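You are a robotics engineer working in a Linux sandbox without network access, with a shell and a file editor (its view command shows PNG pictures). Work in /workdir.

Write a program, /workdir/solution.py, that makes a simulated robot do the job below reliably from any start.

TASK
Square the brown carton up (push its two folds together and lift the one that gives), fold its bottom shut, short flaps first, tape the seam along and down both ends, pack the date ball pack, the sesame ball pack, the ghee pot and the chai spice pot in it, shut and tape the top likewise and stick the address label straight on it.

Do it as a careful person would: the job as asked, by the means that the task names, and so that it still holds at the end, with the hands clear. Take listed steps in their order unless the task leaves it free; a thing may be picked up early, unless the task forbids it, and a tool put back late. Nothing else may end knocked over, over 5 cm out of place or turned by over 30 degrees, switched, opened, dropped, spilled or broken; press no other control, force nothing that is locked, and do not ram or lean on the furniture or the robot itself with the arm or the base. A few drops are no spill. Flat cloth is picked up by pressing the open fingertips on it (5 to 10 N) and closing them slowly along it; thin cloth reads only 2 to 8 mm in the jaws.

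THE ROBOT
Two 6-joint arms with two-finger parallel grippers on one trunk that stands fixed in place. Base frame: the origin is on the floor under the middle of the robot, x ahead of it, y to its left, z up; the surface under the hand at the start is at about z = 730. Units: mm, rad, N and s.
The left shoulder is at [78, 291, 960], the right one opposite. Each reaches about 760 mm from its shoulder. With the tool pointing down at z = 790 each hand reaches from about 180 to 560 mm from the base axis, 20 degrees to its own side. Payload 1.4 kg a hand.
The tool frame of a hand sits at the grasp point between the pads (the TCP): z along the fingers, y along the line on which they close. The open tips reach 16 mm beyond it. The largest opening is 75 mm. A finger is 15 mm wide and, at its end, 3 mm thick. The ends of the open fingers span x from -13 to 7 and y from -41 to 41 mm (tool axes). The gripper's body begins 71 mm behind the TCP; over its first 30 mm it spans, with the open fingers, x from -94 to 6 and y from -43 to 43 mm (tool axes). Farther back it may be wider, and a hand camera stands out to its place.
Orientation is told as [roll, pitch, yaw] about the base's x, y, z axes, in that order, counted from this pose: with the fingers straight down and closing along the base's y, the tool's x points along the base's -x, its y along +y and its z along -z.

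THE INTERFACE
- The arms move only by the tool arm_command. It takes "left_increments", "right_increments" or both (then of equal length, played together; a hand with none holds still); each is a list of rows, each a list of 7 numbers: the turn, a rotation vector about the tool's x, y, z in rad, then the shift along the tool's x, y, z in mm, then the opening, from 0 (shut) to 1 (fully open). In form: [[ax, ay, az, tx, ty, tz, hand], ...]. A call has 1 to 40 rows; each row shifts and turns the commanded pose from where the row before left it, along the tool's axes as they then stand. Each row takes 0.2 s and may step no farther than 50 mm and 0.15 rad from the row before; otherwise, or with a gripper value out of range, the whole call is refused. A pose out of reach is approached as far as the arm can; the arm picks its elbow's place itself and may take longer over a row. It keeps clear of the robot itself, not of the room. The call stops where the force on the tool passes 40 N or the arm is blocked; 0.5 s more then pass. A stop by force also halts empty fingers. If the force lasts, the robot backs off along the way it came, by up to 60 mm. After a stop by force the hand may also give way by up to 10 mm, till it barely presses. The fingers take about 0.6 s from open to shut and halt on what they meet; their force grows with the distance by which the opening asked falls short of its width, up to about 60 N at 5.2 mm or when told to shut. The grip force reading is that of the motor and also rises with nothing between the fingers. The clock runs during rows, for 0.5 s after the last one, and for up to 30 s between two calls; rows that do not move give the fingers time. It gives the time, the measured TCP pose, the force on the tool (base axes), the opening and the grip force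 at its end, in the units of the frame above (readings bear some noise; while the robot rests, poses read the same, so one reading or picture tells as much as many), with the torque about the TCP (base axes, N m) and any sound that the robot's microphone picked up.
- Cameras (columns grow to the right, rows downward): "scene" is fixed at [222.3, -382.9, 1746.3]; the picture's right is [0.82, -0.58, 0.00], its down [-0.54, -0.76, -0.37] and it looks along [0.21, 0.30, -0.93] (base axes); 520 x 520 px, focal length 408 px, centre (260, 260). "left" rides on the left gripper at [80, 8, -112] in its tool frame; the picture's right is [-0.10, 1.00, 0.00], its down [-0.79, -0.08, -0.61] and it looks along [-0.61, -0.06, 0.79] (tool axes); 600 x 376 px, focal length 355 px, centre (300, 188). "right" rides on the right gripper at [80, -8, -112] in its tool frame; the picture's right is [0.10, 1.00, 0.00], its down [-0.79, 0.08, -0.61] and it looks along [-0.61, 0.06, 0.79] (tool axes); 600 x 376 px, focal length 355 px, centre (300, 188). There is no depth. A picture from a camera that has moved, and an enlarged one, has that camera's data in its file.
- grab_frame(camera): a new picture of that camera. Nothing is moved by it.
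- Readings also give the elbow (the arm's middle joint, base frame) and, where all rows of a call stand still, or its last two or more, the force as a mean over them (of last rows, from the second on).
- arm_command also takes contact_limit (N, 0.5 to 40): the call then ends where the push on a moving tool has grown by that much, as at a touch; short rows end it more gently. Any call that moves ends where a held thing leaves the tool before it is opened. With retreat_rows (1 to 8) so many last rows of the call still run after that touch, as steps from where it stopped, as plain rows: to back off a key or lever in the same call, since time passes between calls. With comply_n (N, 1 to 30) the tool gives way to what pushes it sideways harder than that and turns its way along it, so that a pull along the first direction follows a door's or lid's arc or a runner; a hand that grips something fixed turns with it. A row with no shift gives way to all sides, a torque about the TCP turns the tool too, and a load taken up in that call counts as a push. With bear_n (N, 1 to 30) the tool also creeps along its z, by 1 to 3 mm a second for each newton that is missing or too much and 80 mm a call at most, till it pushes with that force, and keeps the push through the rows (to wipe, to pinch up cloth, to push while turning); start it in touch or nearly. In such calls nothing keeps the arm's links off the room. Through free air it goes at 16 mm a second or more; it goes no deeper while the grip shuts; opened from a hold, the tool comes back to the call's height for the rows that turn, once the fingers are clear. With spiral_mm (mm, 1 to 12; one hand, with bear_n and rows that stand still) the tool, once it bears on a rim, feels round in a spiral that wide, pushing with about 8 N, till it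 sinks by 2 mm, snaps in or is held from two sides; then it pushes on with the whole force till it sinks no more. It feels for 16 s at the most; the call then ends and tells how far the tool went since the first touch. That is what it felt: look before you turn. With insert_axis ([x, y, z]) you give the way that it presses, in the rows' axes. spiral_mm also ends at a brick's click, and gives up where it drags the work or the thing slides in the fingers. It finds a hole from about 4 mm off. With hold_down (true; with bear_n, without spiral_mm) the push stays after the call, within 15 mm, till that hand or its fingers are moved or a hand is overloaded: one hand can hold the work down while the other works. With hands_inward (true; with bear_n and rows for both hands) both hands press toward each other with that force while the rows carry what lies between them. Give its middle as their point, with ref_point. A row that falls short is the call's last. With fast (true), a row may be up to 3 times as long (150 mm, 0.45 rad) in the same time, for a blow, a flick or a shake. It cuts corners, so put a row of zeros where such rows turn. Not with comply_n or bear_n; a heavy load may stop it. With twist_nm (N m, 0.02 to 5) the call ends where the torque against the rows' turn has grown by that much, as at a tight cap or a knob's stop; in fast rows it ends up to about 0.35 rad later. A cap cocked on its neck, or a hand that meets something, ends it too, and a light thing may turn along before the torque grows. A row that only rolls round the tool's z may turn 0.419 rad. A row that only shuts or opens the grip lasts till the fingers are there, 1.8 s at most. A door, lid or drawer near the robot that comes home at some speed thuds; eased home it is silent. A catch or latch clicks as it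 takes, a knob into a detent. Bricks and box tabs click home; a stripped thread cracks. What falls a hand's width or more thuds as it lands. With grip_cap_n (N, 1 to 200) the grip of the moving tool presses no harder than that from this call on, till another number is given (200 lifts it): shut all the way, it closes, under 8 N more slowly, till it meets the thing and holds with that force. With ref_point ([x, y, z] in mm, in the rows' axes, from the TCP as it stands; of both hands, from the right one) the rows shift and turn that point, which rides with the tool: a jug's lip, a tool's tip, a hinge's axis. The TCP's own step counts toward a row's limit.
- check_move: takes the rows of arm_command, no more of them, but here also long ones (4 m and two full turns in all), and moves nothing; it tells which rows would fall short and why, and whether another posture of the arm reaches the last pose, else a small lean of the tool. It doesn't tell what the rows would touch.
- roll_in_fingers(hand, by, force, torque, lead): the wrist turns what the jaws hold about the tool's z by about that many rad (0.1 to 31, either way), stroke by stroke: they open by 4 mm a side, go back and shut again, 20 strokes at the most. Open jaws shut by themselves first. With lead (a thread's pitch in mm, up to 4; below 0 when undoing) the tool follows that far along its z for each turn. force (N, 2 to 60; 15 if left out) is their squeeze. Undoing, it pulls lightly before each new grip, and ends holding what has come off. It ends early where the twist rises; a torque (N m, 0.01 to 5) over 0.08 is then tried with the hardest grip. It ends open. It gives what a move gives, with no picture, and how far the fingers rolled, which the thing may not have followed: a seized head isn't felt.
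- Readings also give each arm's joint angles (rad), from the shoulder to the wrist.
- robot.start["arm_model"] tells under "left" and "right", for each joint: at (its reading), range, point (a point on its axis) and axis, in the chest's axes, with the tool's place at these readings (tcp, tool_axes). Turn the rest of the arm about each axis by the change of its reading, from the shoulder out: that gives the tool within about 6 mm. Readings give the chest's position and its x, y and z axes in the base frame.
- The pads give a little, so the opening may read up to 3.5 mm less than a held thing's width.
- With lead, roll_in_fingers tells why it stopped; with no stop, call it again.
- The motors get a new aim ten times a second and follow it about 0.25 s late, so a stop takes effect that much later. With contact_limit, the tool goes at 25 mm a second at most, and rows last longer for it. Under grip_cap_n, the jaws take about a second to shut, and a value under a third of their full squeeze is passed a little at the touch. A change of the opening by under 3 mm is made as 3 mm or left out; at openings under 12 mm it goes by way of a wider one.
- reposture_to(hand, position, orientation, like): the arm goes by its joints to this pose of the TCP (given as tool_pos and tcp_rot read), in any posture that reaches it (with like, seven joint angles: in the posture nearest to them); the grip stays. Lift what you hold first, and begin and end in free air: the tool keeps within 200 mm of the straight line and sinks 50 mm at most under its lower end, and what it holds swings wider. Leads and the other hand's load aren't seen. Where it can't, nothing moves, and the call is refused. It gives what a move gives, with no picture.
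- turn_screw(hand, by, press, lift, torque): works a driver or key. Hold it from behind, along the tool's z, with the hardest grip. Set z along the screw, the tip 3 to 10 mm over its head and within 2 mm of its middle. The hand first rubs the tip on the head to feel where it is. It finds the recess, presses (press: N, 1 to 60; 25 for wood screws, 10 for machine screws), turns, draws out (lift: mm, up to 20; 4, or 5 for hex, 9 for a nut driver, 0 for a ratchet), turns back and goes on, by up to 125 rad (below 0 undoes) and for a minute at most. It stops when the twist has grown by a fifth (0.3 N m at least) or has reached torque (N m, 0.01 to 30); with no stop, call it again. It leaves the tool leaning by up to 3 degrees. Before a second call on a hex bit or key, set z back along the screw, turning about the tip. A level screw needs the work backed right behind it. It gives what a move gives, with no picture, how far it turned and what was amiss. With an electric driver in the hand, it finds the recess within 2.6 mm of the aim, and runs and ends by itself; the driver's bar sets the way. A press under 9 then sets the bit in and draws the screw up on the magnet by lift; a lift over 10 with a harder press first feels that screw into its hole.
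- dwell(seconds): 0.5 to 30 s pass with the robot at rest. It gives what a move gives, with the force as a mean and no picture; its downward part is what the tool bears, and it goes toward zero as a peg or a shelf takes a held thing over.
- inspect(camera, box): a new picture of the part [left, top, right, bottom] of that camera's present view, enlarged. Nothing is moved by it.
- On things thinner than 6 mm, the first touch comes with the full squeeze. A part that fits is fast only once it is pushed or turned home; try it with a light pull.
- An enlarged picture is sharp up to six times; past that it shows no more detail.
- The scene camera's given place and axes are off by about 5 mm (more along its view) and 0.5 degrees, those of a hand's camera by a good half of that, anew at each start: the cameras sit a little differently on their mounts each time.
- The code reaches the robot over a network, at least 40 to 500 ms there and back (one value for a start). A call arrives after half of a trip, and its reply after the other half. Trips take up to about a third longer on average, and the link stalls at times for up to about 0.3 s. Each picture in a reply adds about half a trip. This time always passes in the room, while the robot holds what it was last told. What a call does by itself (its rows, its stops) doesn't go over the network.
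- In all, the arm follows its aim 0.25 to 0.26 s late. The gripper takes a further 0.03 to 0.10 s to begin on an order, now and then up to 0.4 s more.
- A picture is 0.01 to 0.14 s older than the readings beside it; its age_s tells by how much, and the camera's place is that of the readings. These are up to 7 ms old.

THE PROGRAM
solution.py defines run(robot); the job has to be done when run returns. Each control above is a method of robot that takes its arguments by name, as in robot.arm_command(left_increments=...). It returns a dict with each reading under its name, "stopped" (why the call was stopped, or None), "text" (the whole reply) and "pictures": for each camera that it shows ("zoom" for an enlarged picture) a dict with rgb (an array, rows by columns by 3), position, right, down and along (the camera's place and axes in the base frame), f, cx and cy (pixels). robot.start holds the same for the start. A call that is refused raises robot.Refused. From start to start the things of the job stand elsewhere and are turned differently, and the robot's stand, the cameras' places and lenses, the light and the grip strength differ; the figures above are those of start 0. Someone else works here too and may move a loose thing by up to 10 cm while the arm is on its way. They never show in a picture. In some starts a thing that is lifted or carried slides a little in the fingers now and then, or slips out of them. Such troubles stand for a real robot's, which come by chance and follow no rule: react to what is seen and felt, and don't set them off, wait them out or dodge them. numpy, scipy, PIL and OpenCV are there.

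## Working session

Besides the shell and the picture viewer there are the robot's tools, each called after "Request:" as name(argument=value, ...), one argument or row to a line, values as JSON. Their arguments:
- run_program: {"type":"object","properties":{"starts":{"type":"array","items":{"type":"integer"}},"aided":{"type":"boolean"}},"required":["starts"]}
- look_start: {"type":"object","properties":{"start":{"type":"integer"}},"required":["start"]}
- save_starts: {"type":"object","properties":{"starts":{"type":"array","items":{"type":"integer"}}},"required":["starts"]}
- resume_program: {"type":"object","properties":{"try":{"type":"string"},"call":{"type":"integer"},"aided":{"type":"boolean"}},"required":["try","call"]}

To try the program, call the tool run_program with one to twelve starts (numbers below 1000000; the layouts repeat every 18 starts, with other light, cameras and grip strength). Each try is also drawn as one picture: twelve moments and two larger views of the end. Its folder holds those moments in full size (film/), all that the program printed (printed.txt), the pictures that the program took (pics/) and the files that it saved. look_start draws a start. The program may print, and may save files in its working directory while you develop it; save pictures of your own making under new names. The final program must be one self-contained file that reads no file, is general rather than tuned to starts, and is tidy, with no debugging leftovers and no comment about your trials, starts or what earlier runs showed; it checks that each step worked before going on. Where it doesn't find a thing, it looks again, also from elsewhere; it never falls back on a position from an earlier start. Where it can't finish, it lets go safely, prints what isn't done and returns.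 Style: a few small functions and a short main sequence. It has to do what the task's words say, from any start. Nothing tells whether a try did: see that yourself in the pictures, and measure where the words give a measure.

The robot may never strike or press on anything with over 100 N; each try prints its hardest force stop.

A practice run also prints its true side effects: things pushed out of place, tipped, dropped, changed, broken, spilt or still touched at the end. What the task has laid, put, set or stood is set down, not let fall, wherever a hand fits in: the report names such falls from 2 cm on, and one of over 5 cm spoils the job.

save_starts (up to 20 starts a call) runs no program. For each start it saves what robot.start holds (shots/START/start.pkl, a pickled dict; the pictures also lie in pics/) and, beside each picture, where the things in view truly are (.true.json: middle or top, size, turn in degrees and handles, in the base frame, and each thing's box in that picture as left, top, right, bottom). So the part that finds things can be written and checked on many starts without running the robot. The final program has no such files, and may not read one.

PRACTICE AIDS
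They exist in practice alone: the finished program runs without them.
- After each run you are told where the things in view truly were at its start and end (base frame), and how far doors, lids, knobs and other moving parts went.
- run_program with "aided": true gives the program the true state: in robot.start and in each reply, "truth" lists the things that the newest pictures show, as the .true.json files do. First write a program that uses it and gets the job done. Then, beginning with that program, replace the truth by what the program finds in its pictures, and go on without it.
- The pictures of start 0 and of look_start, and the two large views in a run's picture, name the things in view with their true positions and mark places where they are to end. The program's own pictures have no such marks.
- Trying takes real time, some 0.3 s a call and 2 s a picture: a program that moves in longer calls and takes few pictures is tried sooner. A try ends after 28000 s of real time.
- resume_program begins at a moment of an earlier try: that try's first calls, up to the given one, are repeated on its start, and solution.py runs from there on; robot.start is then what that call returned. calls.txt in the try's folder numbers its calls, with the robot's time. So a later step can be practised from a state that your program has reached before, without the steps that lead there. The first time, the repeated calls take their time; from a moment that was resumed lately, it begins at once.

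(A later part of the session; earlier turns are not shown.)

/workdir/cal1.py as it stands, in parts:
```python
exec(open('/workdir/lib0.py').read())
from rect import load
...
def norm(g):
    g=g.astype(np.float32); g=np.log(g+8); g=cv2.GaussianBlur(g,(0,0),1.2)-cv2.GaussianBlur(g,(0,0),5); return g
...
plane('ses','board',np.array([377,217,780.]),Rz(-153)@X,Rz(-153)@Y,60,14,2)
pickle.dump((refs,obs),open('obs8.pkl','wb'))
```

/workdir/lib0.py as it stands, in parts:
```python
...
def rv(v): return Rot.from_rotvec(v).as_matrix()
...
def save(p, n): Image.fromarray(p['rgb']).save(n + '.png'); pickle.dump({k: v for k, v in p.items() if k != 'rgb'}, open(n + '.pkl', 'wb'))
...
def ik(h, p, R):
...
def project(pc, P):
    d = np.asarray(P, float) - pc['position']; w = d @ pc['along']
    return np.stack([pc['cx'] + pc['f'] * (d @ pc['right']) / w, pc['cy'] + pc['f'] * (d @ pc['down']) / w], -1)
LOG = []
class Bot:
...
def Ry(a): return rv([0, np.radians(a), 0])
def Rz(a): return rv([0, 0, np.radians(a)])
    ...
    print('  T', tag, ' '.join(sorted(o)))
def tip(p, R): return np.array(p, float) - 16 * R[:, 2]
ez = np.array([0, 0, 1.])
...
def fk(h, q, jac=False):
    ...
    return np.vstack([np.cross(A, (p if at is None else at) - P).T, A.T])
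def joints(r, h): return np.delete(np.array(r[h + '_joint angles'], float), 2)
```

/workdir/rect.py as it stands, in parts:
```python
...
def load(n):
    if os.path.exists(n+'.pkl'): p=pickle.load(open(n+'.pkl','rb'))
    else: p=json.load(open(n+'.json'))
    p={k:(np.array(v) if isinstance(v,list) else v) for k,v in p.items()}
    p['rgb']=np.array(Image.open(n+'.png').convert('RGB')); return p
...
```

View /workdir/v/a.png

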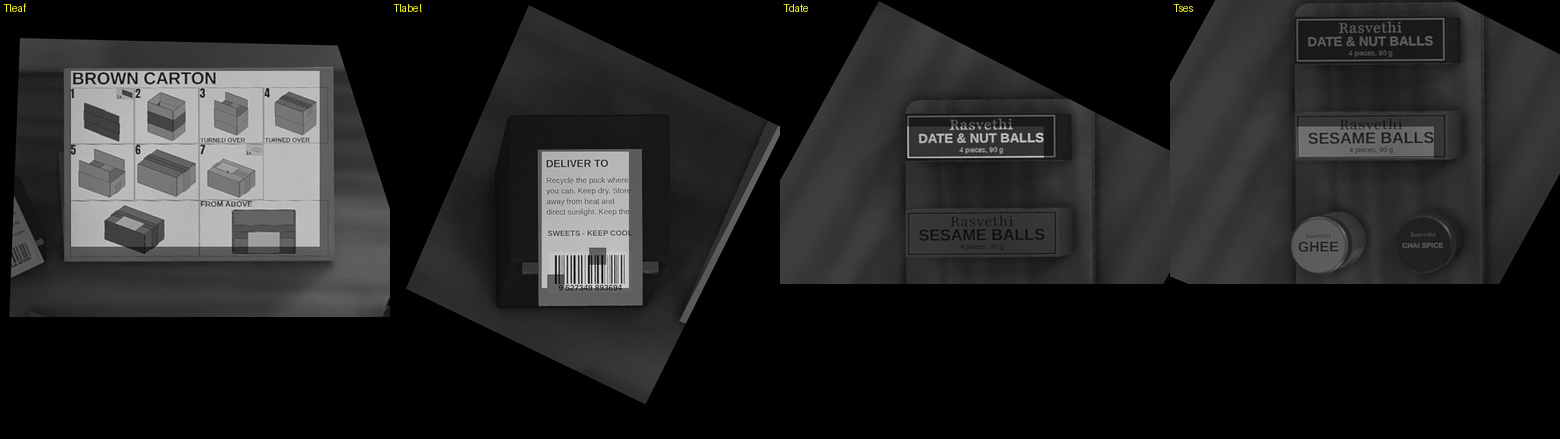

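```bash
cd /workdir; cat > cal2.py <<'E'
exec(open('/workdir/lib0.py').read())
from scipy.optimize import least_squares
np.set_printoptions(precision=2)
refs,obs=pickle.load(open('obs8.pkl','rb'))
def camR(p): return np.c_[p['right'],p['down'],p['along']]
def pts(A,x,name):
    s0=refs[name]
    R=rv(x[3:6])@camR(s0); c=s0['position']+x[:3]
    r=np.c_[(A[:,0]-s0['cx'])/s0['f'],(A[:,1]-s0['cy'])/s0['f'],np.ones(len(A))]@R.T
    if name=='leaf': n=Rz(x[7])@Ry(x[8])@np.array([-.866,0,.5]); O=np.array([615+x[6],-280,731])
    else: n=ez; O=ez*(805.3 if name=='label' else 780.2)
    return c+r*(((O-c)@n)/(r@n))[:,None]
def pr(p,c,R,P):
    d=(P-c)@R; return np.c_[p['cx']+p['f']*d[:,0]/d[:,2],p['cy']+p['f']*d[:,1]/d[:,2]]
def gtorque(h,q):
    p,R,P,A=fk(h,q,True); tq=np.zeros(6)
    for k,m,c in ((1,1.2,(P[1]+P[2])/2),(2,1.,(P[2]+P[3])/2),(3,.45,(P[3]+P[4])/2),(4,.4,P[4]),(5,.7,P[4]+80*R[:,2])):
        for j in range(k+1): tq[j]+=np.cross(c-P[j],[0,0,-9.81e-3*m])@A[j]
    return tq
views={}
for o in obs: views.setdefault(o[0],[]).append(o)
pre={}
for n,os_ in views.items():
    _,h,q,cmd,p=os_[0][:5]; t,R=fk(h,q); pre[n]=(h,q,R.T@(p['position']-t),R.T@camR(p),gtorque(h,q),p,ik(h,*cmd)-q)
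def model(x,mode,n,dq=0):
    h,q,mc,mR,g,p,e=pre[n]; y=x[9:33] if h=='left' else x[33:57]
    d=y[:6]+(mode>0)*y[12:18]*g+(mode>1)*y[18:24]*np.tanh(g/0.1)+dq
    t,R=fk(h,q+np.radians(d))
    return t+R@(mc+y[6:9]),R@rv(np.radians(y[9:12]))@mR,t,R,d
def vres(x,mode,n,dq=0):
    c,R=model(x,mode,n,dq)[:2]
    return np.concatenate([(pr(o[4],c,R,pts(o[5][::4],x,o[7]))-o[6][::4]).ravel() for o in views[n]])
for mode in (2,):
    sg=np.r_[[6]*3,[.01]*3,30,5,.3,np.tile(np.r_[[3]*6,[3]*3,[.4]*3,[1]*6,[1]*6],2)]
    s=least_squares(lambda x:np.r_[np.concatenate([vres(x,mode,n) for n in views]),2*x/sg],np.zeros(57),x_scale='jac',loss='soft_l1',max_nfev=25); x=s.x
    print('\nmode',mode,np.sqrt((s.fun**2).mean()),'scene',x[:3],np.degrees(x[3:6]),x[6:9])
    for y in (x[9:33],x[33:]): print(' off',y[:6],'mount',y[6:12],'\n flex',y[12:18],'bl',y[18:])
    D=[]
    for n in views:
        f=least_squares(lambda z:np.r_[vres(x,mode,n,z)*5,z/0.5],np.zeros(6))
        D.append(np.r_[pre[n][0]=='left',model(x,mode,n,f.x)[4],pre[n][4],pre[n][1],pre[n][6],f.x,np.sqrt((f.fun[:-6]**2).mean())/5])
    D=np.array(D); np.save('D.npy',D); print(np.median(D[:,-1]), D[:,-7:-1].std(0))
im=np.full((600,1500,3),255,np.uint8)
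for j in range(6):
  for row,col in ((0,7+j),(1,13+j)):
    xx=D[:,col] if (j>0 or row) else D[:,19]
    for d,xv in zip(D,xx):
        cv2.circle(im,(int(j*250+10+230*(xv-xx.min())/(np.ptp(xx)+1e-9)),int(row*300+170-d[1+j]*28)),2,(255,0,0) if d[0] else (0,0,255),-1)
    cv2.line(im,(j*250,row*300+170),(j*250+245,row*300+170),(0,0,0)); cv2.putText(im,'%.2f..%.2f'%(xx.min(),xx.max()),(j*250+10,row*300+290),0,.5,(0,0,0))
Image.fromarray(im).save('v/a.png')
E
time python3 cal2.py
```

```text
mode 2 0.9125989798060886 scene [-0.97 -1.95  6.08] [ 0.32  0.61 -0.1 ] [-24.72   0.23   0.94]
 off [-0.33 -0.42  0.06  4.01 -1.55  1.29] mount [ 2.24 -0.99  2.06 -0.01 -0.26  0.03] 
 flex [-0.    0.08  0.08  0.49  0.82 -0.  ] bl [-0.    0.05  0.01  0.28  0.23  0.  ]
 off [-0.44 -0.86  0.    4.14 -1.55 -0.65] mount [ 0.45 -0.88 -1.   -0.16  0.03  0.03] 
 flex [ 0.    0.09  0.04  0.39  1.18 -0.  ] bl [-0.    0.23  0.    0.16  0.08  0.  ]
0.11818127178698369 [0.27 0.32 0.47 0.44 0.27 0.36]
real	0m15.550s
user	0m17.283s
sys	0m0.140s
```

View /workdir/v/a.png

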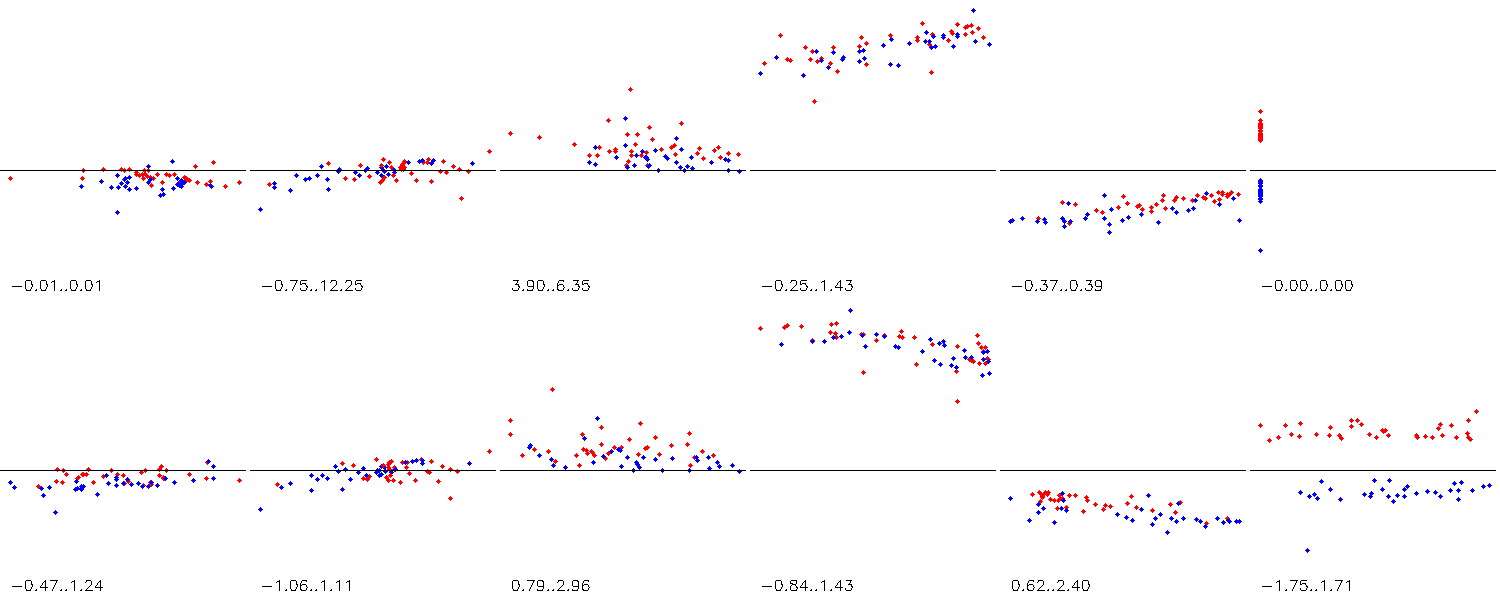

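```bash
cd /workdir
cat > lib1.py <<'E'
import numpy as np, pickle, time, cv2
from PIL import Image
from scipy.spatial.transform import Rotation as Rot
np.set_printoptions(precision=1, suppress=True, linewidth=160)
EX, EY, EZ = np.eye(3); ez = EZ
R0 = np.diag([-1., 1., -1.])
SIDE = {'left': 1., 'right': -1.}; L, R_ = 'left', 'right'
QLO = np.array([-2.583, -1.535, 0.035, -1.535, 0.035, -2.059]); QHI = np.array([3.019, 2.059, 3.054, 1.535, 3.106, 2.059])
KP = np.array([80, 80, 80, 10, 10, 10.]); FRICTION = np.array([.4, .6, .6, .08, .05, .04])
FLEX = np.radians([0.08, .08, .06, .6, 1., 1.])
def rv(v): return cv2.Rodrigues(np.array(v, float))[0]
def logR(R): return Rot.from_matrix(R).as_rotvec()
def Rx(a): return rv([np.radians(a), 0, 0])
def Ry(a): return rv([0, np.radians(a), 0])
def Rz(a): return rv([0, 0, np.radians(a)])
def rpy2R(r): return Rot.from_euler('xyz', r).as_matrix() @ R0
def R2rpy(R): return Rot.from_matrix(R @ R0).as_euler('xyz')
def deg(r, p, y): return rpy2R(np.radians([r, p, y]))
def unit(v): return np.asarray(v, float) / np.linalg.norm(v)
def save(p, n): Image.fromarray(p['rgb']).save(n + '.png'); pickle.dump({k: v for k, v in p.items() if k != 'rgb'}, open(n + '.pkl', 'wb'))
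def pose(r, h): return np.array(r[h + '_tool_pos'], float), rpy2R(r[h + '_tcp_rot'])
def joints(r, h): return np.delete(np.array(r[h + '_joint angles'], float), 2)
E
python3 - <<'E'
s=open('/workdir/lib0.py').read()
def part(a,b): return s[s.index(a):s.index(b)]
t=part('FORE =','LOG = []')+part('TR = {}','def tip(')+s[s.index('def fk('):s.index('def joints(')]
t+='''
def gtorque(h, q):
    p, R, P, A = fk(h, q, True); tq = np.zeros(6)
    for k, m, c in ((1, 1.2, (P[1] + P[2]) / 2), (2, 1., (P[2] + P[3]) / 2), (3, .45, (P[3] + P[4]) / 2), (4, .4, P[4]), (5, .7, P[4] + 80 * R[:, 2])):
        tq[:k + 1] += np.sum(np.cross(c - P[:k + 1], [0, 0, -9.81e-3 * m]) * A[:k + 1], 1)
    return tq
def ftorque(h, q, F, at):
    p, R, P, A = fk(h, q, True)
    return np.sum(np.cross(p + R @ at - P, F) * A, 1) / 1000
class Arm:
    def __init__(s, bot, h, off):
        s.b, s.h, s.off = bot, h, np.radians(off)
        s.cmd = pose(bot.r, h); s.g = 1. if bot.r[h + '_opening'] > 72 else 0.
        s.pt = np.array([-3, 0, 16.]); s.mass = 0; s.com = np.zeros(3); s.bias = np.zeros(6); s.F = np.zeros(3)
        s.des = s.now()
    def q(s): return joints(s.b.r, s.h)
    def load(s, q): return ftorque(s.h, q, -9.81 * s.mass * EZ, s.com)
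    def delta(s, q, F): return s.off + FLEX * (gtorque(s.h, q) + s.load(q) - ftorque(s.h, q, F, s.pt))
    def force(s):
        q = s.q(); qc = ik(s.h, *s.cmd)
        tau = KP * (qc - q) + s.load(q)
        J = np.array([ftorque(s.h, q, e, s.pt) for e in np.eye(3)]).T
        return np.linalg.lstsq(J / FRICTION[:, None], tau / FRICTION, rcond=None)[0]
    def tcp(s): q = s.q(); return fk(s.h, q + s.delta(q, s.F))
    def now(s): p, R = s.tcp(); return p + R @ s.pt, R
    def use(s, pt):
        p, R = s.des; s.des = p + R @ (np.array(pt, float) - s.pt), R; s.pt = np.array(pt, float)
    def motor(s, p, R, F):
        q = ik(s.h, p - R @ s.pt, R)
        if q is None: raise ValueError(f'unreachable {s.h} {p}')
        return q - s.delta(q, F), q
    def aim(s, p, R, F):
        m, q = s.motor(p, R, F)
        c = m + (ftorque(s.h, q, F, s.pt) - s.load(q)) / KP + s.bias
        if min((c - QLO).min(), (QHI - c).min()) < 0.003: print('LIMIT', s.h, p, np.round(c, 2).tolist())
        return fk(s.h, np.clip(c, QLO + .003, QHI - .003))
class Bot:
    def __init__(s, robot, off=None):
        s.robot = robot; s.r = robot.start; s.n = 0; s.sc = robot.start.get('pictures', {}).get('scene')
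        s.L, s.R = (Arm(s, h, off[h] if off else np.zeros(6)) for h in SIDE)
    def play(s, plans, step=25, astep=0.1, **kw):
        """plans: {arm: [dict(p=, R=, F=, g=), ...]}"""
        rows = {a: [] for a in plans}
        for i in range(len(next(iter(plans.values())))):
            n = 1; T = {}
            for a in plans:
                w = plans[a][i]; p = np.array(w.get('p', a.des[0]), float); R = w.get('R', a.des[1]); F = np.array(w.get('F', a.F), float) * np.ones(3)
                a.g = w.get('g', a.g); T[a] = p, R, F
                c = a.aim(p, R, F)
                n = int(max(n, np.ceil(np.linalg.norm(c[0] - a.cmd[0]) / step), np.ceil(np.linalg.norm(p - a.des[0]) / step), np.ceil(np.linalg.norm(logR(a.cmd[1].T @ c[1])) / astep)))
            for a in plans:
                (p0, R0_), F0, (p, R, F) = a.des, a.F, T[a]; w = logR(R0_.T @ R)
                c0 = a.aim(p0, R0_, F0); dp, dw = a.cmd[0] - c0[0], logR(a.cmd[1] @ c0[1].T)
                for k in np.arange(1, n + 1) / n:
                    c = a.aim(p0 + k * (p - p0), R0_ @ rv(k * w), F0 + k * (F - F0)); c = c[0] + (1 - k) * dp, rv((1 - k) * dw) @ c[1]
                    d, t = a.cmd[1].T @ (c[0] - a.cmd[0]), logR(a.cmd[1].T @ c[1])
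                    rows[a].append([float(x) for x in (*t, *d, a.g)]); a.cmd = c
                a.des, a.F = (p, R), F
        N = len(next(iter(rows.values())))
        for i in range(0, N, 40):
            s.r = s.robot.arm_command(**{a.h + '_increments': rows[a][i:i + 40] for a in plans}, **kw); s.n += 1
            for l in s.r['text'].split('\\n'):
                if ':' not in l or not l.startswith(('clock', 'left_', 'right_', 'chest', 'left joints', 'right joints')): print('  !!', s.n, l[:200])
            if s.r['stopped']:
                for a in plans: a.cmd = pose(s.r, a.h); a.F = np.zeros(3); a.bias *= 0; a.des = a.now()
                break
    def go(s, a, p=None, R=None, g=None, F=None, **kw):
        s.play({a: [{k: v for k, v in dict(p=p, R=R, g=g, F=F).items() if v is not None}]}, **kw)
    def settle(s, *arms, n=2):
        for i in range(n):
            for a in arms: a.bias += 0.7 * (a.motor(*a.des, a.F)[0] - a.q())
            s.play({a: [{}] for a in arms})
        for a in arms: a.bias *= 0.5
    def jump(s, a, p, R):
        p = np.array(p, float); a.F = np.zeros(3); a.bias *= 0; c = a.aim(p, R, a.F)
        s.r = s.robot.reposture_to(hand=a.h, position=c[0].tolist(), orientation=R2rpy(c[1]).tolist()); s.n += 1
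        a.cmd, a.des = c, (p, R)
    def show(s, a, tag=''):
        p, R = a.now(); print(s.n, tag, a.h[0], p, 'e', p - a.des[0], np.degrees(logR(R @ a.des[1].T)), 'F', a.force(), 'o', s.r[a.h + '_opening'])
    def zoom(s, P, size, name=None, cam='scene', pc=None):
        pc = pc or s.sc
        u, v = project(pc, P); k = size / 2 * pc['f'] / ((np.array(P) - pc['position']) @ pc['along'])
        H, Wd = pc['rgb'].shape[:2]
        r = s.robot.inspect(camera=cam, box=[int(max(0, u - k)), int(max(0, v - k)), int(min(Wd, u + k)), int(min(H, v + k))]); s.n += 1
        s.truth = r.get('truth')
        if name: save(r['pictures']['zoom'], name)
        return r['pictures']['zoom']
    def snap(s, cam, name=None):
        r = s.robot.grab_frame(camera=cam); s.n += 1; s.truth = r.get('truth')
        if cam == 'scene': s.sc = r['pictures'][cam]
        if name: save(r['pictures'][cam], name)
        return r['pictures'][cam]
    def keep(s): pickle.dump([{k: v for k, v in a.__dict__.items() if k != 'b'} for a in (s.L, s.R)] + [s.n, s.sc], open(f'st{s.n}.pkl', 'wb')); print('KEPT', s.n)
    def restore(s, f):
        x = pickle.load(open(f, 'rb')); s.L.__dict__.update(x[0]); s.R.__dict__.update(x[1]); s.n = x[2]; s.sc = x[3]
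OFF8 = {'left': [-.33, -.37, .15, 4.15, -1.55, 1.29], 'right': [-.44, -.55, -.1, 4.1, -1.55, -.65]}
def gunframe(yaw, al):
    t = Rz(yaw)[:, 0]; a = np.radians(al)
    return np.c_[np.cos(a) * ez - np.sin(a) * t, np.sin(a) * ez + np.cos(a) * t, np.cross(ez, t)]
GRIP = np.array([-50, -16.5, 0.]); ROLLER = np.array([141.5, -50.5, 0]); GT = Ry(-45) @ R0
def ptruth(b): print([(x['name'], x['centre'], x.get('foot_top_z'), x.get('handles')) for x in b.truth if 'gun' in x['name'] or 'tape' in x['name']])
'''
open('/workdir/lib1.py','a').write(t)
E
cat > exp.py <<'E'
def run(robot):
    b = Bot(robot, OFF8); a = b.R
    G = Rz(0); g = np.array([395, -492, 759.]) + G @ GRIP; R = G @ GT
    a.use([0, 0, 0])
    b.go(a, g + 90 * ez, R, 0.7); b.go(a, g + 20 * ez); b.settle(a); b.go(a, g); b.settle(a); b.show(a); b.snap('right', 'g0')
    b.go(a, g=0); b.go(a, g=0)
    a.mass = 0.5; a.com = GT.T @ (np.array([25, 0, 0]) - GRIP)
    b.go(a, g + 150 * ez); b.show(a); b.snap('right', 'g1')
    a.use(GT.T @ (ROLLER - GRIP))
    G = gunframe(170, 160); t = Rz(170)[:, 0]; S = np.array([470, -140, 742 + 12.])
    b.go(a, S + 120 * ez, G @ GT); b.show(a)
    b.go(a, S + 15 * ez); b.show(a); b.settle(a); b.show(a)
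    b.go(b.L, [430, 90, 860], Rz(-90) @ Ry(-35) @ R0)
    b.zoom(S + 60 * ez, 300); ptruth(b); b.keep()
    b.go(a, S, F=[0, 0, -3], step=4); b.show(a)
    b.go(a, S, F=[0, 0, -8], step=4); b.show(a)
    b.snap('left', 'g2')
    for i in range(1, 5):
        b.go(a, S + 25 * i * t, step=5); b.show(a)
    b.snap('left', 'g3')
    b.zoom(S + 60 * t + 30 * ez, 300, 'g5'); ptruth(b); b.keep()
E
cat lib1.py exp.py > solution.py
```

```text
(no output)
```

Request:
run_program(
  starts=[8],
  aided=true,
)

```text
start 8: the program ran to its end; ended at 41 s after 27 calls; force stops 0; side effects: post gun is still touched; picture: runs/016_start8/film.png
truly, at the start (base frame, mm): brown carton middle [397.0, -88.0, 732.0], turned -104.0 degrees; date ball pack middle [422.0, 142.0, 761.0], turned -153.0 degrees; brown carton inside top [354.0, -77.0, 808.0], turned -104.0 degrees; sesame ball pack middle [383.0, 217.0, 761.0], turned -153.0 degrees; ghee pot middle [380.0, 322.0, 763.0], turned -153.0 degrees; chai spice pot middle [300.0, 281.0, 761.0], turned -153.0 degrees; address label middle [612.0, 22.0, 805.0], turned -66.0 degrees; order board middle [376.0, 231.0, 736.0], turned -153.0 degrees; brown carton front bottom flap middle [311.0, -66.0, 732.0], turned to 0.0 degrees (shut 90.0, open 0.0); brown carton left bottom flap middle [323.0, -33.0, 738.0], turned to 0.0 degrees (shut 90.0, open 0.0); brown carton left wall middle [405.0, -54.0, 738.0], turned to 2.0 degrees (shut 90.0, open 0.0); brown carton back bottom flap middle [273.0, -211.0, 741.0], turned to 0.0 degrees (shut 90.0, open 0.0); brown carton back wall middle [360.0, -233.0, 741.0], turned to 178.0 degrees (shut 90.0, open 0.0); brown carton left top flap middle [488.0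, -75.0, 738.0], turned to 0.0 degrees (shut 90.0, open 0.0); brown carton front top flap middle [483.0, -110.0, 732.0], turned to 0.0 degrees (shut 90.0, open 0.0); brown carton back top flap middle [446.0, -255.0, 741.0], turned to 0.0 degrees (shut 90.0, open 0.0)
truly, at the end (base frame, mm): brown carton middle [397.0, -88.0, 732.0], turned -104.0 degrees; date ball pack middle [422.0, 142.0, 761.0], turned -153.0 degrees; brown carton inside top [354.0, -77.0, 808.0], turned -104.0 degrees; sesame ball pack middle [383.0, 217.0, 761.0], turned -153.0 degrees; ghee pot middle [380.0, 322.0, 763.0], turned -153.0 degrees; chai spice pot middle [300.0, 281.0, 761.0], turned -153.0 degrees; address label middle [612.0, 22.0, 805.0], turned -66.0 degrees; red tape gun middle [403.0, -132.0, 904.0], turned -12.0 degrees; order board middle [376.0, 231.0, 736.0], turned -153.0 degrees; brown carton left wall middle [405.0, -54.0, 738.0], turned to 2.0 degrees (shut 90.0, open 0.0); brown carton front bottom flap middle [311.0, -66.0, 732.0], turned to 0.0 degrees (shut 90.0, open 0.0); label feeder middle [636.0, 32.0, 767.0], turned -66.0 degrees; brown carton left top flap middle [488.0, -75.0, 738.0], turned to 0.3 degrees (shut 90.0, open 0.0); brown carton left bottom flap middle [323.0, -33.0, 738.0], turned to 0.0 degrees (shut 90.0, open 0.0); brown carton back wall middle [360.0, -233.0, 741.0], turned to 178.0 degrees (shut 90.0, open 0.0); brown carton back bottom flap middle [273.0, -211.0, 741.0], turned to 0.0 degrees (shut 90.0, open 0.0)
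truly, parts that move: brown carton front bottom flap turns from 90 (shut) to 0 (open) degrees: 0 at the start, 0 to 0 on the way, 0 at the end; brown carton left bottom flap turns from 90 (shut) to 0 (open) degrees: 0 at the start, 0 to 0 on the way, 0 at the end; brown carton left wall turns from 90 (shut) to 0 (open) degrees: 2 at the start, 2 to 2 on the way, 2 at the end; brown carton back bottom flap turns from 90 (shut) to 0 (open) degrees: 0 at the start, 0 to 0 on the way, 0 at the end; brown carton back wall turns from 90 (shut) to 0 (open) degrees: 178 at the start, 178 to 178 on the way, 178 at the end; brown carton left top flap turns from 90 (shut) to 0 (open) degrees: 0 at the start, 0 to 0.4 on the way, 0.3 at the end; brown carton front top flap turns from 90 (shut) to 0 (open) degrees: 0 at the start, 0 to 0 on the way, 0 at the end; brown carton back top flap turns from 90 (shut) to 0 (open) degrees: 0 at the start, 0 to 0.5 on the way, 0.5 at the end
7  r [ 339.5 -504.8  754.6] e [-5.5  3.7 -4.4] [ 0.5  1.3 -0.2] F [ 0.1 -0.   0.2] o 53.0
11  r [ 346.3 -507.2  908.4] e [ 1.3  1.3 -0.6] [-0.1 -0.2  0.5] F [-1.6  0.5  0.6] o 21.8
13  r [ 470.1 -138.2  874.6] e [0.1 1.8 0.6] [ 0.1 -0.3  0.3] F [-0.6 -0.3 -0.1] o 21.8
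14  r [ 470.9 -138.5  772.7] e [0.9 1.5 3.7] [ 0.1 -0.5  0.1] F [ 0.3  0.5 -1.4] o 21.8
16  r [ 469.1 -138.6  768.7] e [-0.9  1.4 -0.3] [0.1 0.  0.1] F [-0.3 -0.1 -0.5] o 21.8
[('red tape gun', [489.0, -143.0, 915.0], [750.0, 1081.0], [[440.0, -135.0, 996.0]])]
KEPT 18
19  r [ 473.2 -137.9  758.9] e [3.2 2.1 4.9] [ 0.1 -0.8  0.3] F [ 0.5  0.5 -4.3] o 21.8
20  r [ 476.3 -138.2  761. ] e [6.3 1.8 7. ] [ 0.4 -1.4  0.4] F [  1.1   0.6 -10.1] o 21.8
22  r [ 463.1 -137.5  762.6] e [17.7 -1.8  8.6] [-0.3 -3.   0.5] F [-0.1  0.  -8.8] o 21.8
23  r [ 439.6 -134.4  762.2] e [18.9 -3.1  8.2] [-0.7 -3.4  0.3] F [-0.5 -0.1 -8.3] o 21.8
24  r [ 416.6 -129.1  762.9] e [20.4 -2.2  8.9] [-0.8 -3.6  0.3] F [-0.9 -0.3 -7.6] o 21.8
25  r [ 391.1 -125.5  763.2] e [19.6 -2.9  9.2] [-0.7 -3.3  0.1] F [-0.1  0.4 -8.8] o 21.8
[('red tape gun', [403.0, -132.0, 904.0], [738.0, 1070.0], [[350.0, -122.0, 983.0]])]
KEPT 27
```

```bash
cd /workdir; cat lib1.py; cat exp.py; ls runs/016_start8
```

```text
import numpy as np, pickle, time, cv2
from PIL import Image
from scipy.spatial.transform import Rotation as Rot
np.set_printoptions(precision=1, suppress=True, linewidth=160)
EX, EY, EZ = np.eye(3); ez = EZ
R0 = np.diag([-1., 1., -1.])
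SIDE = {'left': 1., 'right': -1.}; L, R_ = 'left', 'right'
QLO = np.array([-2.583, -1.535, 0.035, -1.535, 0.035, -2.059]); QHI = np.array([3.019, 2.059, 3.054, 1.535, 3.106, 2.059])
KP = np.array([80, 80, 80, 10, 10, 10.]); FRICTION = np.array([.4, .6, .6, .08, .05, .04])
FLEX = np.radians([0.08, .08, .06, .6, 1., 1.])
def rv(v): return cv2.Rodrigues(np.array(v, float))[0]
def logR(R): return Rot.from_matrix(R).as_rotvec()
def Rx(a): return rv([np.radians(a), 0, 0])
def Ry(a): return rv([0, np.radians(a), 0])
def Rz(a): return rv([0, 0, np.radians(a)])
def rpy2R(r): return Rot.from_euler('xyz', r).as_matrix() @ R0
def R2rpy(R): return Rot.from_matrix(R @ R0).as_euler('xyz')
def deg(r, p, y): return rpy2R(np.radians([r, p, y]))
def unit(v): return np.asarray(v, float) / np.linalg.norm(v)
def save(p, n): Image.fromarray(p['rgb']).save(n + '.png'); pickle.dump({k: v for k, v in p.items() if k != 'rgb'}, open(n + '.pkl', 'wb'))
def pose(r, h): return np.array(r[h + '_tool_pos'], float), rpy2R(r[h + '_tcp_rot'])
def joints(r, h): return np.delete(np.array(r[h + '_joint angles'], float), 2)
FORE = np.hypot(245, 60); FANG = np.arctan2(60, 245)
def ik(h, p, R):
    s = SIDE[h]
    W = np.asarray(p, float) - 166.3 * R[:, 2] - 44 * R[:, 0] - [60, 300 * s, 960]
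    psi = np.arctan2(W[1], W[0]); er = np.array([np.cos(psi), np.sin(psi), 0]); et = np.array([-er[1], er[0], 0])
    z = R[:, 2]; th = np.arctan2(-z[2], z @ er); lat = np.arcsin(np.clip(z @ et, -1, 1))
    r, hh = W @ er - 20 - 74 * np.cos(th), W[2] + 74 * np.sin(th)
    D = np.hypot(r, hh); c = (264 ** 2 + D * D - FORE ** 2) / (2 * 264 * D)
    if abs(c) > 1: return None
    q1 = np.arctan2(r, hh) - np.arccos(c)
    fa = np.arctan2(-(hh - 264 * np.cos(q1)), r - 264 * np.sin(q1)) + FANG
    x0 = -np.sin(th) * er - np.cos(th) * np.array([0, 0, 1.])
    roll = np.arctan2(np.cross(x0, R[:, 0]) @ z, x0 @ R[:, 0])
    return np.array([-s * psi, q1, fa - q1 + np.pi / 2, th - fa, np.pi / 2 + s * lat, -s * roll])
def margin(h, p, R):
    q = ik(h, p, R)
    return -9. if q is None else float(min((q - QLO).min(), (QHI - q).min()))
def project(pc, P):
    d = np.asarray(P, float) - pc['position']; w = d @ pc['along']
    return np.stack([pc['cx'] + pc['f'] * (d @ pc['right']) / w, pc['cy'] + pc['f'] * (d @ pc['down']) / w], -1)
TR = {}
def tr(b, tag=''):
    o = []
    for t in b.truth or []:
        n = t['name']; TR[n] = t
        if n == 'brown carton': o.insert(0, f"C{[int(x) for x in t['centre']]} y{t['yaw']:.0f} t{t['tilt']}")
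        elif 'now' in t: w = n.split()[2:]; o.append(w[0][0] + w[1][0].upper() + f"{t['now']:.0f}")
    print('  T', tag, ' '.join(sorted(o)))
def fk(h, q, jac=False):
    s = SIDE[h]; R = Rz(np.degrees(-s * q[0])); P = [np.array([60, 300 * s, 960.])]; A = [np.array([0, 0, -s])]
    p = P[0] + R @ [20, 0, 0]; P.append(p); A.append(R[:, 1]); R = R @ rv([0, q[1], 0])
    p = p + R @ [0, 0, 264]; P.append(p); A.append(R[:, 1]); R = R @ rv([0, q[2] - np.pi / 2, 0])
    p = p + R @ [245, 0, 60]; P.append(p); A.append(R[:, 1]); R = R @ rv([0, q[3], 0])
    p = p + R @ [74, 0, 0]; P.append(p); A.append(s * R[:, 2]); R = R @ rv([0, 0, s * (q[4] - np.pi / 2)])
    P.append(p); A.append(-s * R[:, 0]); R = R @ rv([-s * q[5], 0, 0])
    p = p + R @ [166.3, 0, -44]; R = R @ np.array([[0, 0, 1], [0, 1, 0], [-1, 0, 0.]])
    if jac: return p, R, np.array(P), np.array(A)
    return p, R
def jacobian(h, q, at=None):
    p, R, P, A = fk(h, q, True)
    return np.vstack([np.cross(A, (p if at is None else at) - P).T, A.T])

def gtorque(h, q):
    p, R, P, A = fk(h, q, True); tq = np.zeros(6)
    for k, m, c in ((1, 1.2, (P[1] + P[2]) / 2), (2, 1., (P[2] + P[3]) / 2), (3, .45, (P[3] + P[4]) / 2), (4, .4, P[4]), (5, .7, P[4] + 80 * R[:, 2])):
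        tq[:k + 1] += np.sum(np.cross(c - P[:k + 1], [0, 0, -9.81e-3 * m]) * A[:k + 1], 1)
    return tq
def ftorque(h, q, F, at):
    p, R, P, A = fk(h, q, True)
    return np.sum(np.cross(p + R @ at - P, F) * A, 1) / 1000
class Arm:
    def __init__(s, bot, h, off):
        s.b, s.h, s.off = bot, h, np.radians(off)
        s.cmd = pose(bot.r, h); s.g = 1. if bot.r[h + '_opening'] > 72 else 0.
        s.pt = np.array([-3, 0, 16.]); s.mass = 0; s.com = np.zeros(3); s.bias = np.zeros(6); s.F = np.zeros(3)
        s.des = s.now()
    def q(s): return joints(s.b.r, s.h)
    def load(s, q): return ftorque(s.h, q, -9.81 * s.mass * EZ, s.com)
    def delta(s, q, F): return s.off + FLEX * (gtorque(s.h, q) + s.load(q) - ftorque(s.h, q, F, s.pt))
    def force(s):
        q = s.q(); qc = ik(s.h, *s.cmd)
        tau = KP * (qc - q) + s.load(q)
        J = np.array([ftorque(s.h, q, e, s.pt) for e in np.eye(3)]).T
        return np.linalg.lstsq(J / FRICTION[:, None], tau / FRICTION, rcond=None)[0]
    def tcp(s): q = s.q(); return fk(s.h, q + s.delta(q, s.F))
    def now(s): p, R = s.tcp(); return p + R @ s.pt, R
    def use(s, pt):
        p, R = s.des; s.des = p + R @ (np.array(pt, float) - s.pt), R; s.pt = np.array(pt, float)
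    def motor(s, p, R, F):
        q = ik(s.h, p - R @ s.pt, R)
        if q is None: raise ValueError(f'unreachable {s.h} {p}')
        return q - s.delta(q, F), q
    def aim(s, p, R, F):
        m, q = s.motor(p, R, F)
        c = m + (ftorque(s.h, q, F, s.pt) - s.load(q)) / KP + s.bias
        if min((c - QLO).min(), (QHI - c).min()) < 0.003: print('LIMIT', s.h, p, np.round(c, 2).tolist())
        return fk(s.h, np.clip(c, QLO + .003, QHI - .003))
class Bot:
    def __init__(s, robot, off=None):
        s.robot = robot; s.r = robot.start; s.n = 0; s.sc = robot.start.get('pictures', {}).get('scene')
        s.L, s.R = (Arm(s, h, off[h] if off else np.zeros(6)) for h in SIDE)
    def play(s, plans, step=25, astep=0.1, **kw):
        """plans: {arm: [dict(p=, R=, F=, g=), ...]}"""
        rows = {a: [] for a in plans}
        for i in range(len(next(iter(plans.values())))):
            n = 1; T = {}
            for a in plans:
                w = plans[a][i]; p = np.array(w.get('p', a.des[0]), float); R = w.get('R', a.des[1]); F = np.array(w.get('F', a.F), float) * np.ones(3)
                a.g = w.get('g', a.g); T[a] = p, R, F
                c = a.aim(p, R, F)
                n = int(max(n, np.ceil(np.linalg.norm(c[0] - a.cmd[0]) / step), np.ceil(np.linalg.norm(p - a.des[0]) / step), np.ceil(np.linalg.norm(logR(a.cmd[1].T @ c[1])) / astep)))
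            for a in plans:
                (p0, R0_), F0, (p, R, F) = a.des, a.F, T[a]; w = logR(R0_.T @ R)
                c0 = a.aim(p0, R0_, F0); dp, dw = a.cmd[0] - c0[0], logR(a.cmd[1] @ c0[1].T)
                for k in np.arange(1, n + 1) / n:
                    c = a.aim(p0 + k * (p - p0), R0_ @ rv(k * w), F0 + k * (F - F0)); c = c[0] + (1 - k) * dp, rv((1 - k) * dw) @ c[1]
                    d, t = a.cmd[1].T @ (c[0] - a.cmd[0]), logR(a.cmd[1].T @ c[1])
                    rows[a].append([float(x) for x in (*t, *d, a.g)]); a.cmd = c
                a.des, a.F = (p, R), F
        N = len(next(iter(rows.values())))
        for i in range(0, N, 40):
            s.r = s.robot.arm_command(**{a.h + '_increments': rows[a][i:i + 40] for a in plans}, **kw); s.n += 1
            for l in s.r['text'].split('\n'):
                if ':' not in l or not l.startswith(('clock', 'left_', 'right_', 'chest', 'left joints', 'right joints')): print('  !!', s.n, l[:200])
            if s.r['stopped']:
                for a in plans: a.cmd = pose(s.r, a.h); a.F = np.zeros(3); a.bias *= 0; a.des = a.now()
                break
    def go(s, a, p=None, R=None, g=None, F=None, **kw):
        s.play({a: [{k: v for k, v in dict(p=p, R=R, g=g, F=F).items() if v is not None}]}, **kw)
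    def settle(s, *arms, n=2):
        for i in range(n):
            for a in arms: a.bias += 0.7 * (a.motor(*a.des, a.F)[0] - a.q())
            s.play({a: [{}] for a in arms})
        for a in arms: a.bias *= 0.5
    def jump(s, a, p, R):
        p = np.array(p, float); a.F = np.zeros(3); a.bias *= 0; c = a.aim(p, R, a.F)
        s.r = s.robot.reposture_to(hand=a.h, position=c[0].tolist(), orientation=R2rpy(c[1]).tolist()); s.n += 1
        a.cmd, a.des = c, (p, R)
    def show(s, a, tag=''):
        p, R = a.now(); print(s.n, tag, a.h[0], p, 'e', p - a.des[0], np.degrees(logR(R @ a.des[1].T)), 'F', a.force(), 'o', s.r[a.h + '_opening'])
    def zoom(s, P, size, name=None, cam='scene', pc=None):
        pc = pc or s.sc
        u, v = project(pc, P); k = size / 2 * pc['f'] / ((np.array(P) - pc['position']) @ pc['along'])
        H, Wd = pc['rgb'].shape[:2]
        r = s.robot.inspect(camera=cam, box=[int(max(0, u - k)), int(max(0, v - k)), int(min(Wd, u + k)), int(min(H, v + k))]); s.n += 1
        s.truth = r.get('truth')
        if name: save(r['pictures']['zoom'], name)
        return r['pictures']['zoom']
    def snap(s, cam, name=None):
        r = s.robot.grab_frame(camera=cam); s.n += 1; s.truth = r.get('truth')
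        if cam == 'scene': s.sc = r['pictures'][cam]
        if name: save(r['pictures'][cam], name)
        return r['pictures'][cam]
    def keep(s): pickle.dump([{k: v for k, v in a.__dict__.items() if k != 'b'} for a in (s.L, s.R)] + [s.n, s.sc], open(f'st{s.n}.pkl', 'wb')); print('KEPT', s.n)
    def restore(s, f):
        x = pickle.load(open(f, 'rb')); s.L.__dict__.update(x[0]); s.R.__dict__.update(x[1]); s.n = x[2]; s.sc = x[3]
OFF8 = {'left': [-.33, -.37, .15, 4.15, -1.55, 1.29], 'right': [-.44, -.55, -.1, 4.1, -1.55, -.65]}
def gunframe(yaw, al):
    t = Rz(yaw)[:, 0]; a = np.radians(al)
    return np.c_[np.cos(a) * ez - np.sin(a) * t, np.sin(a) * ez + np.cos(a) * t, np.cross(ez, t)]
GRIP = np.array([-50, -16.5, 0.]); ROLLER = np.array([141.5, -50.5, 0]); GT = Ry(-45) @ R0
def ptruth(b): print([(x['name'], x['centre'], x.get('foot_top_z'), x.get('handles')) for x in b.truth if 'gun' in x['name'] or 'tape' in x['name']])
def run(robot):
    b = Bot(robot, OFF8); a = b.R
    G = Rz(0); g = np.array([395, -492, 759.]) + G @ GRIP; R = G @ GT
    a.use([0, 0, 0])
    b.go(a, g + 90 * ez, R, 0.7); b.go(a, g + 20 * ez); b.settle(a); b.go(a, g); b.settle(a); b.show(a); b.snap('right', 'g0')
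    b.go(a, g=0); b.go(a, g=0)
    a.mass = 0.5; a.com = GT.T @ (np.array([25, 0, 0]) - GRIP)
    b.go(a, g + 150 * ez); b.show(a); b.snap('right', 'g1')
    a.use(GT.T @ (ROLLER - GRIP))
    G = gunframe(170, 160); t = Rz(170)[:, 0]; S = np.array([470, -140, 742 + 12.])
    b.go(a, S + 120 * ez, G @ GT); b.show(a)
    b.go(a, S + 15 * ez); b.show(a); b.settle(a); b.show(a)
    b.go(b.L, [430, 90, 860], Rz(-90) @ Ry(-35) @ R0)
    b.zoom(S + 60 * ez, 300); ptruth(b); b.keep()
    b.go(a, S, F=[0, 0, -3], step=4); b.show(a)
    b.go(a, S, F=[0, 0, -8], step=4); b.show(a)
    b.snap('left', 'g2')
    for i in range(1, 5):
        b.go(a, S + 25 * i * t, step=5); b.show(a)
    b.snap('left', 'g3')
    b.zoom(S + 60 * t + 30 * ez, 300, 'g5'); ptruth(b); b.keep()
calls.txt
film
film.png
g0.pkl
g0.png
g1.pkl
g1.png
g2.pkl
g2.png
g3.pkl
g3.png
g5.pkl
g5.png
pics
printed.txt
solution.py
st18.pkl
st27.pkl
```

```bash
cd /workdir; python3 mont.py 3 600 runs/016_start8/g0.png runs/016_start8/g1.png runs/016_start8/g2.png runs/016_start8/g3.png runs/016_start8/g5.png; cat mont.py
```

```text
import sys
from PIL import Image, ImageDraw
import os
def mont(fs, out='v/a.png', cols=3, w=520):
    ims=[Image.open(f).convert('RGB') for f in fs]
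    ims=[i.resize((w,int(i.height*w/i.width)),Image.LANCZOS) for i in ims]
    rows=[ims[i:i+cols] for i in range(0,len(ims),cols)]
    W=Image.new('RGB',(w*min(cols,len(ims)),sum(max(i.height for i in r) for r in rows)))
    y=0;k=0
    for r in rows:
        for j,i in enumerate(r):
            W.paste(i,(j*w,y)); ImageDraw.Draw(W).text((j*w+3,y+2),os.path.basename(fs[k])[:-4],fill=(255,255,0)); k+=1
        y+=max(i.height for i in r)
    W.save(out)
if __name__=='__main__':
    mont(sys.argv[3:],cols=int(sys.argv[1]),w=int(sys.argv[2]))
```

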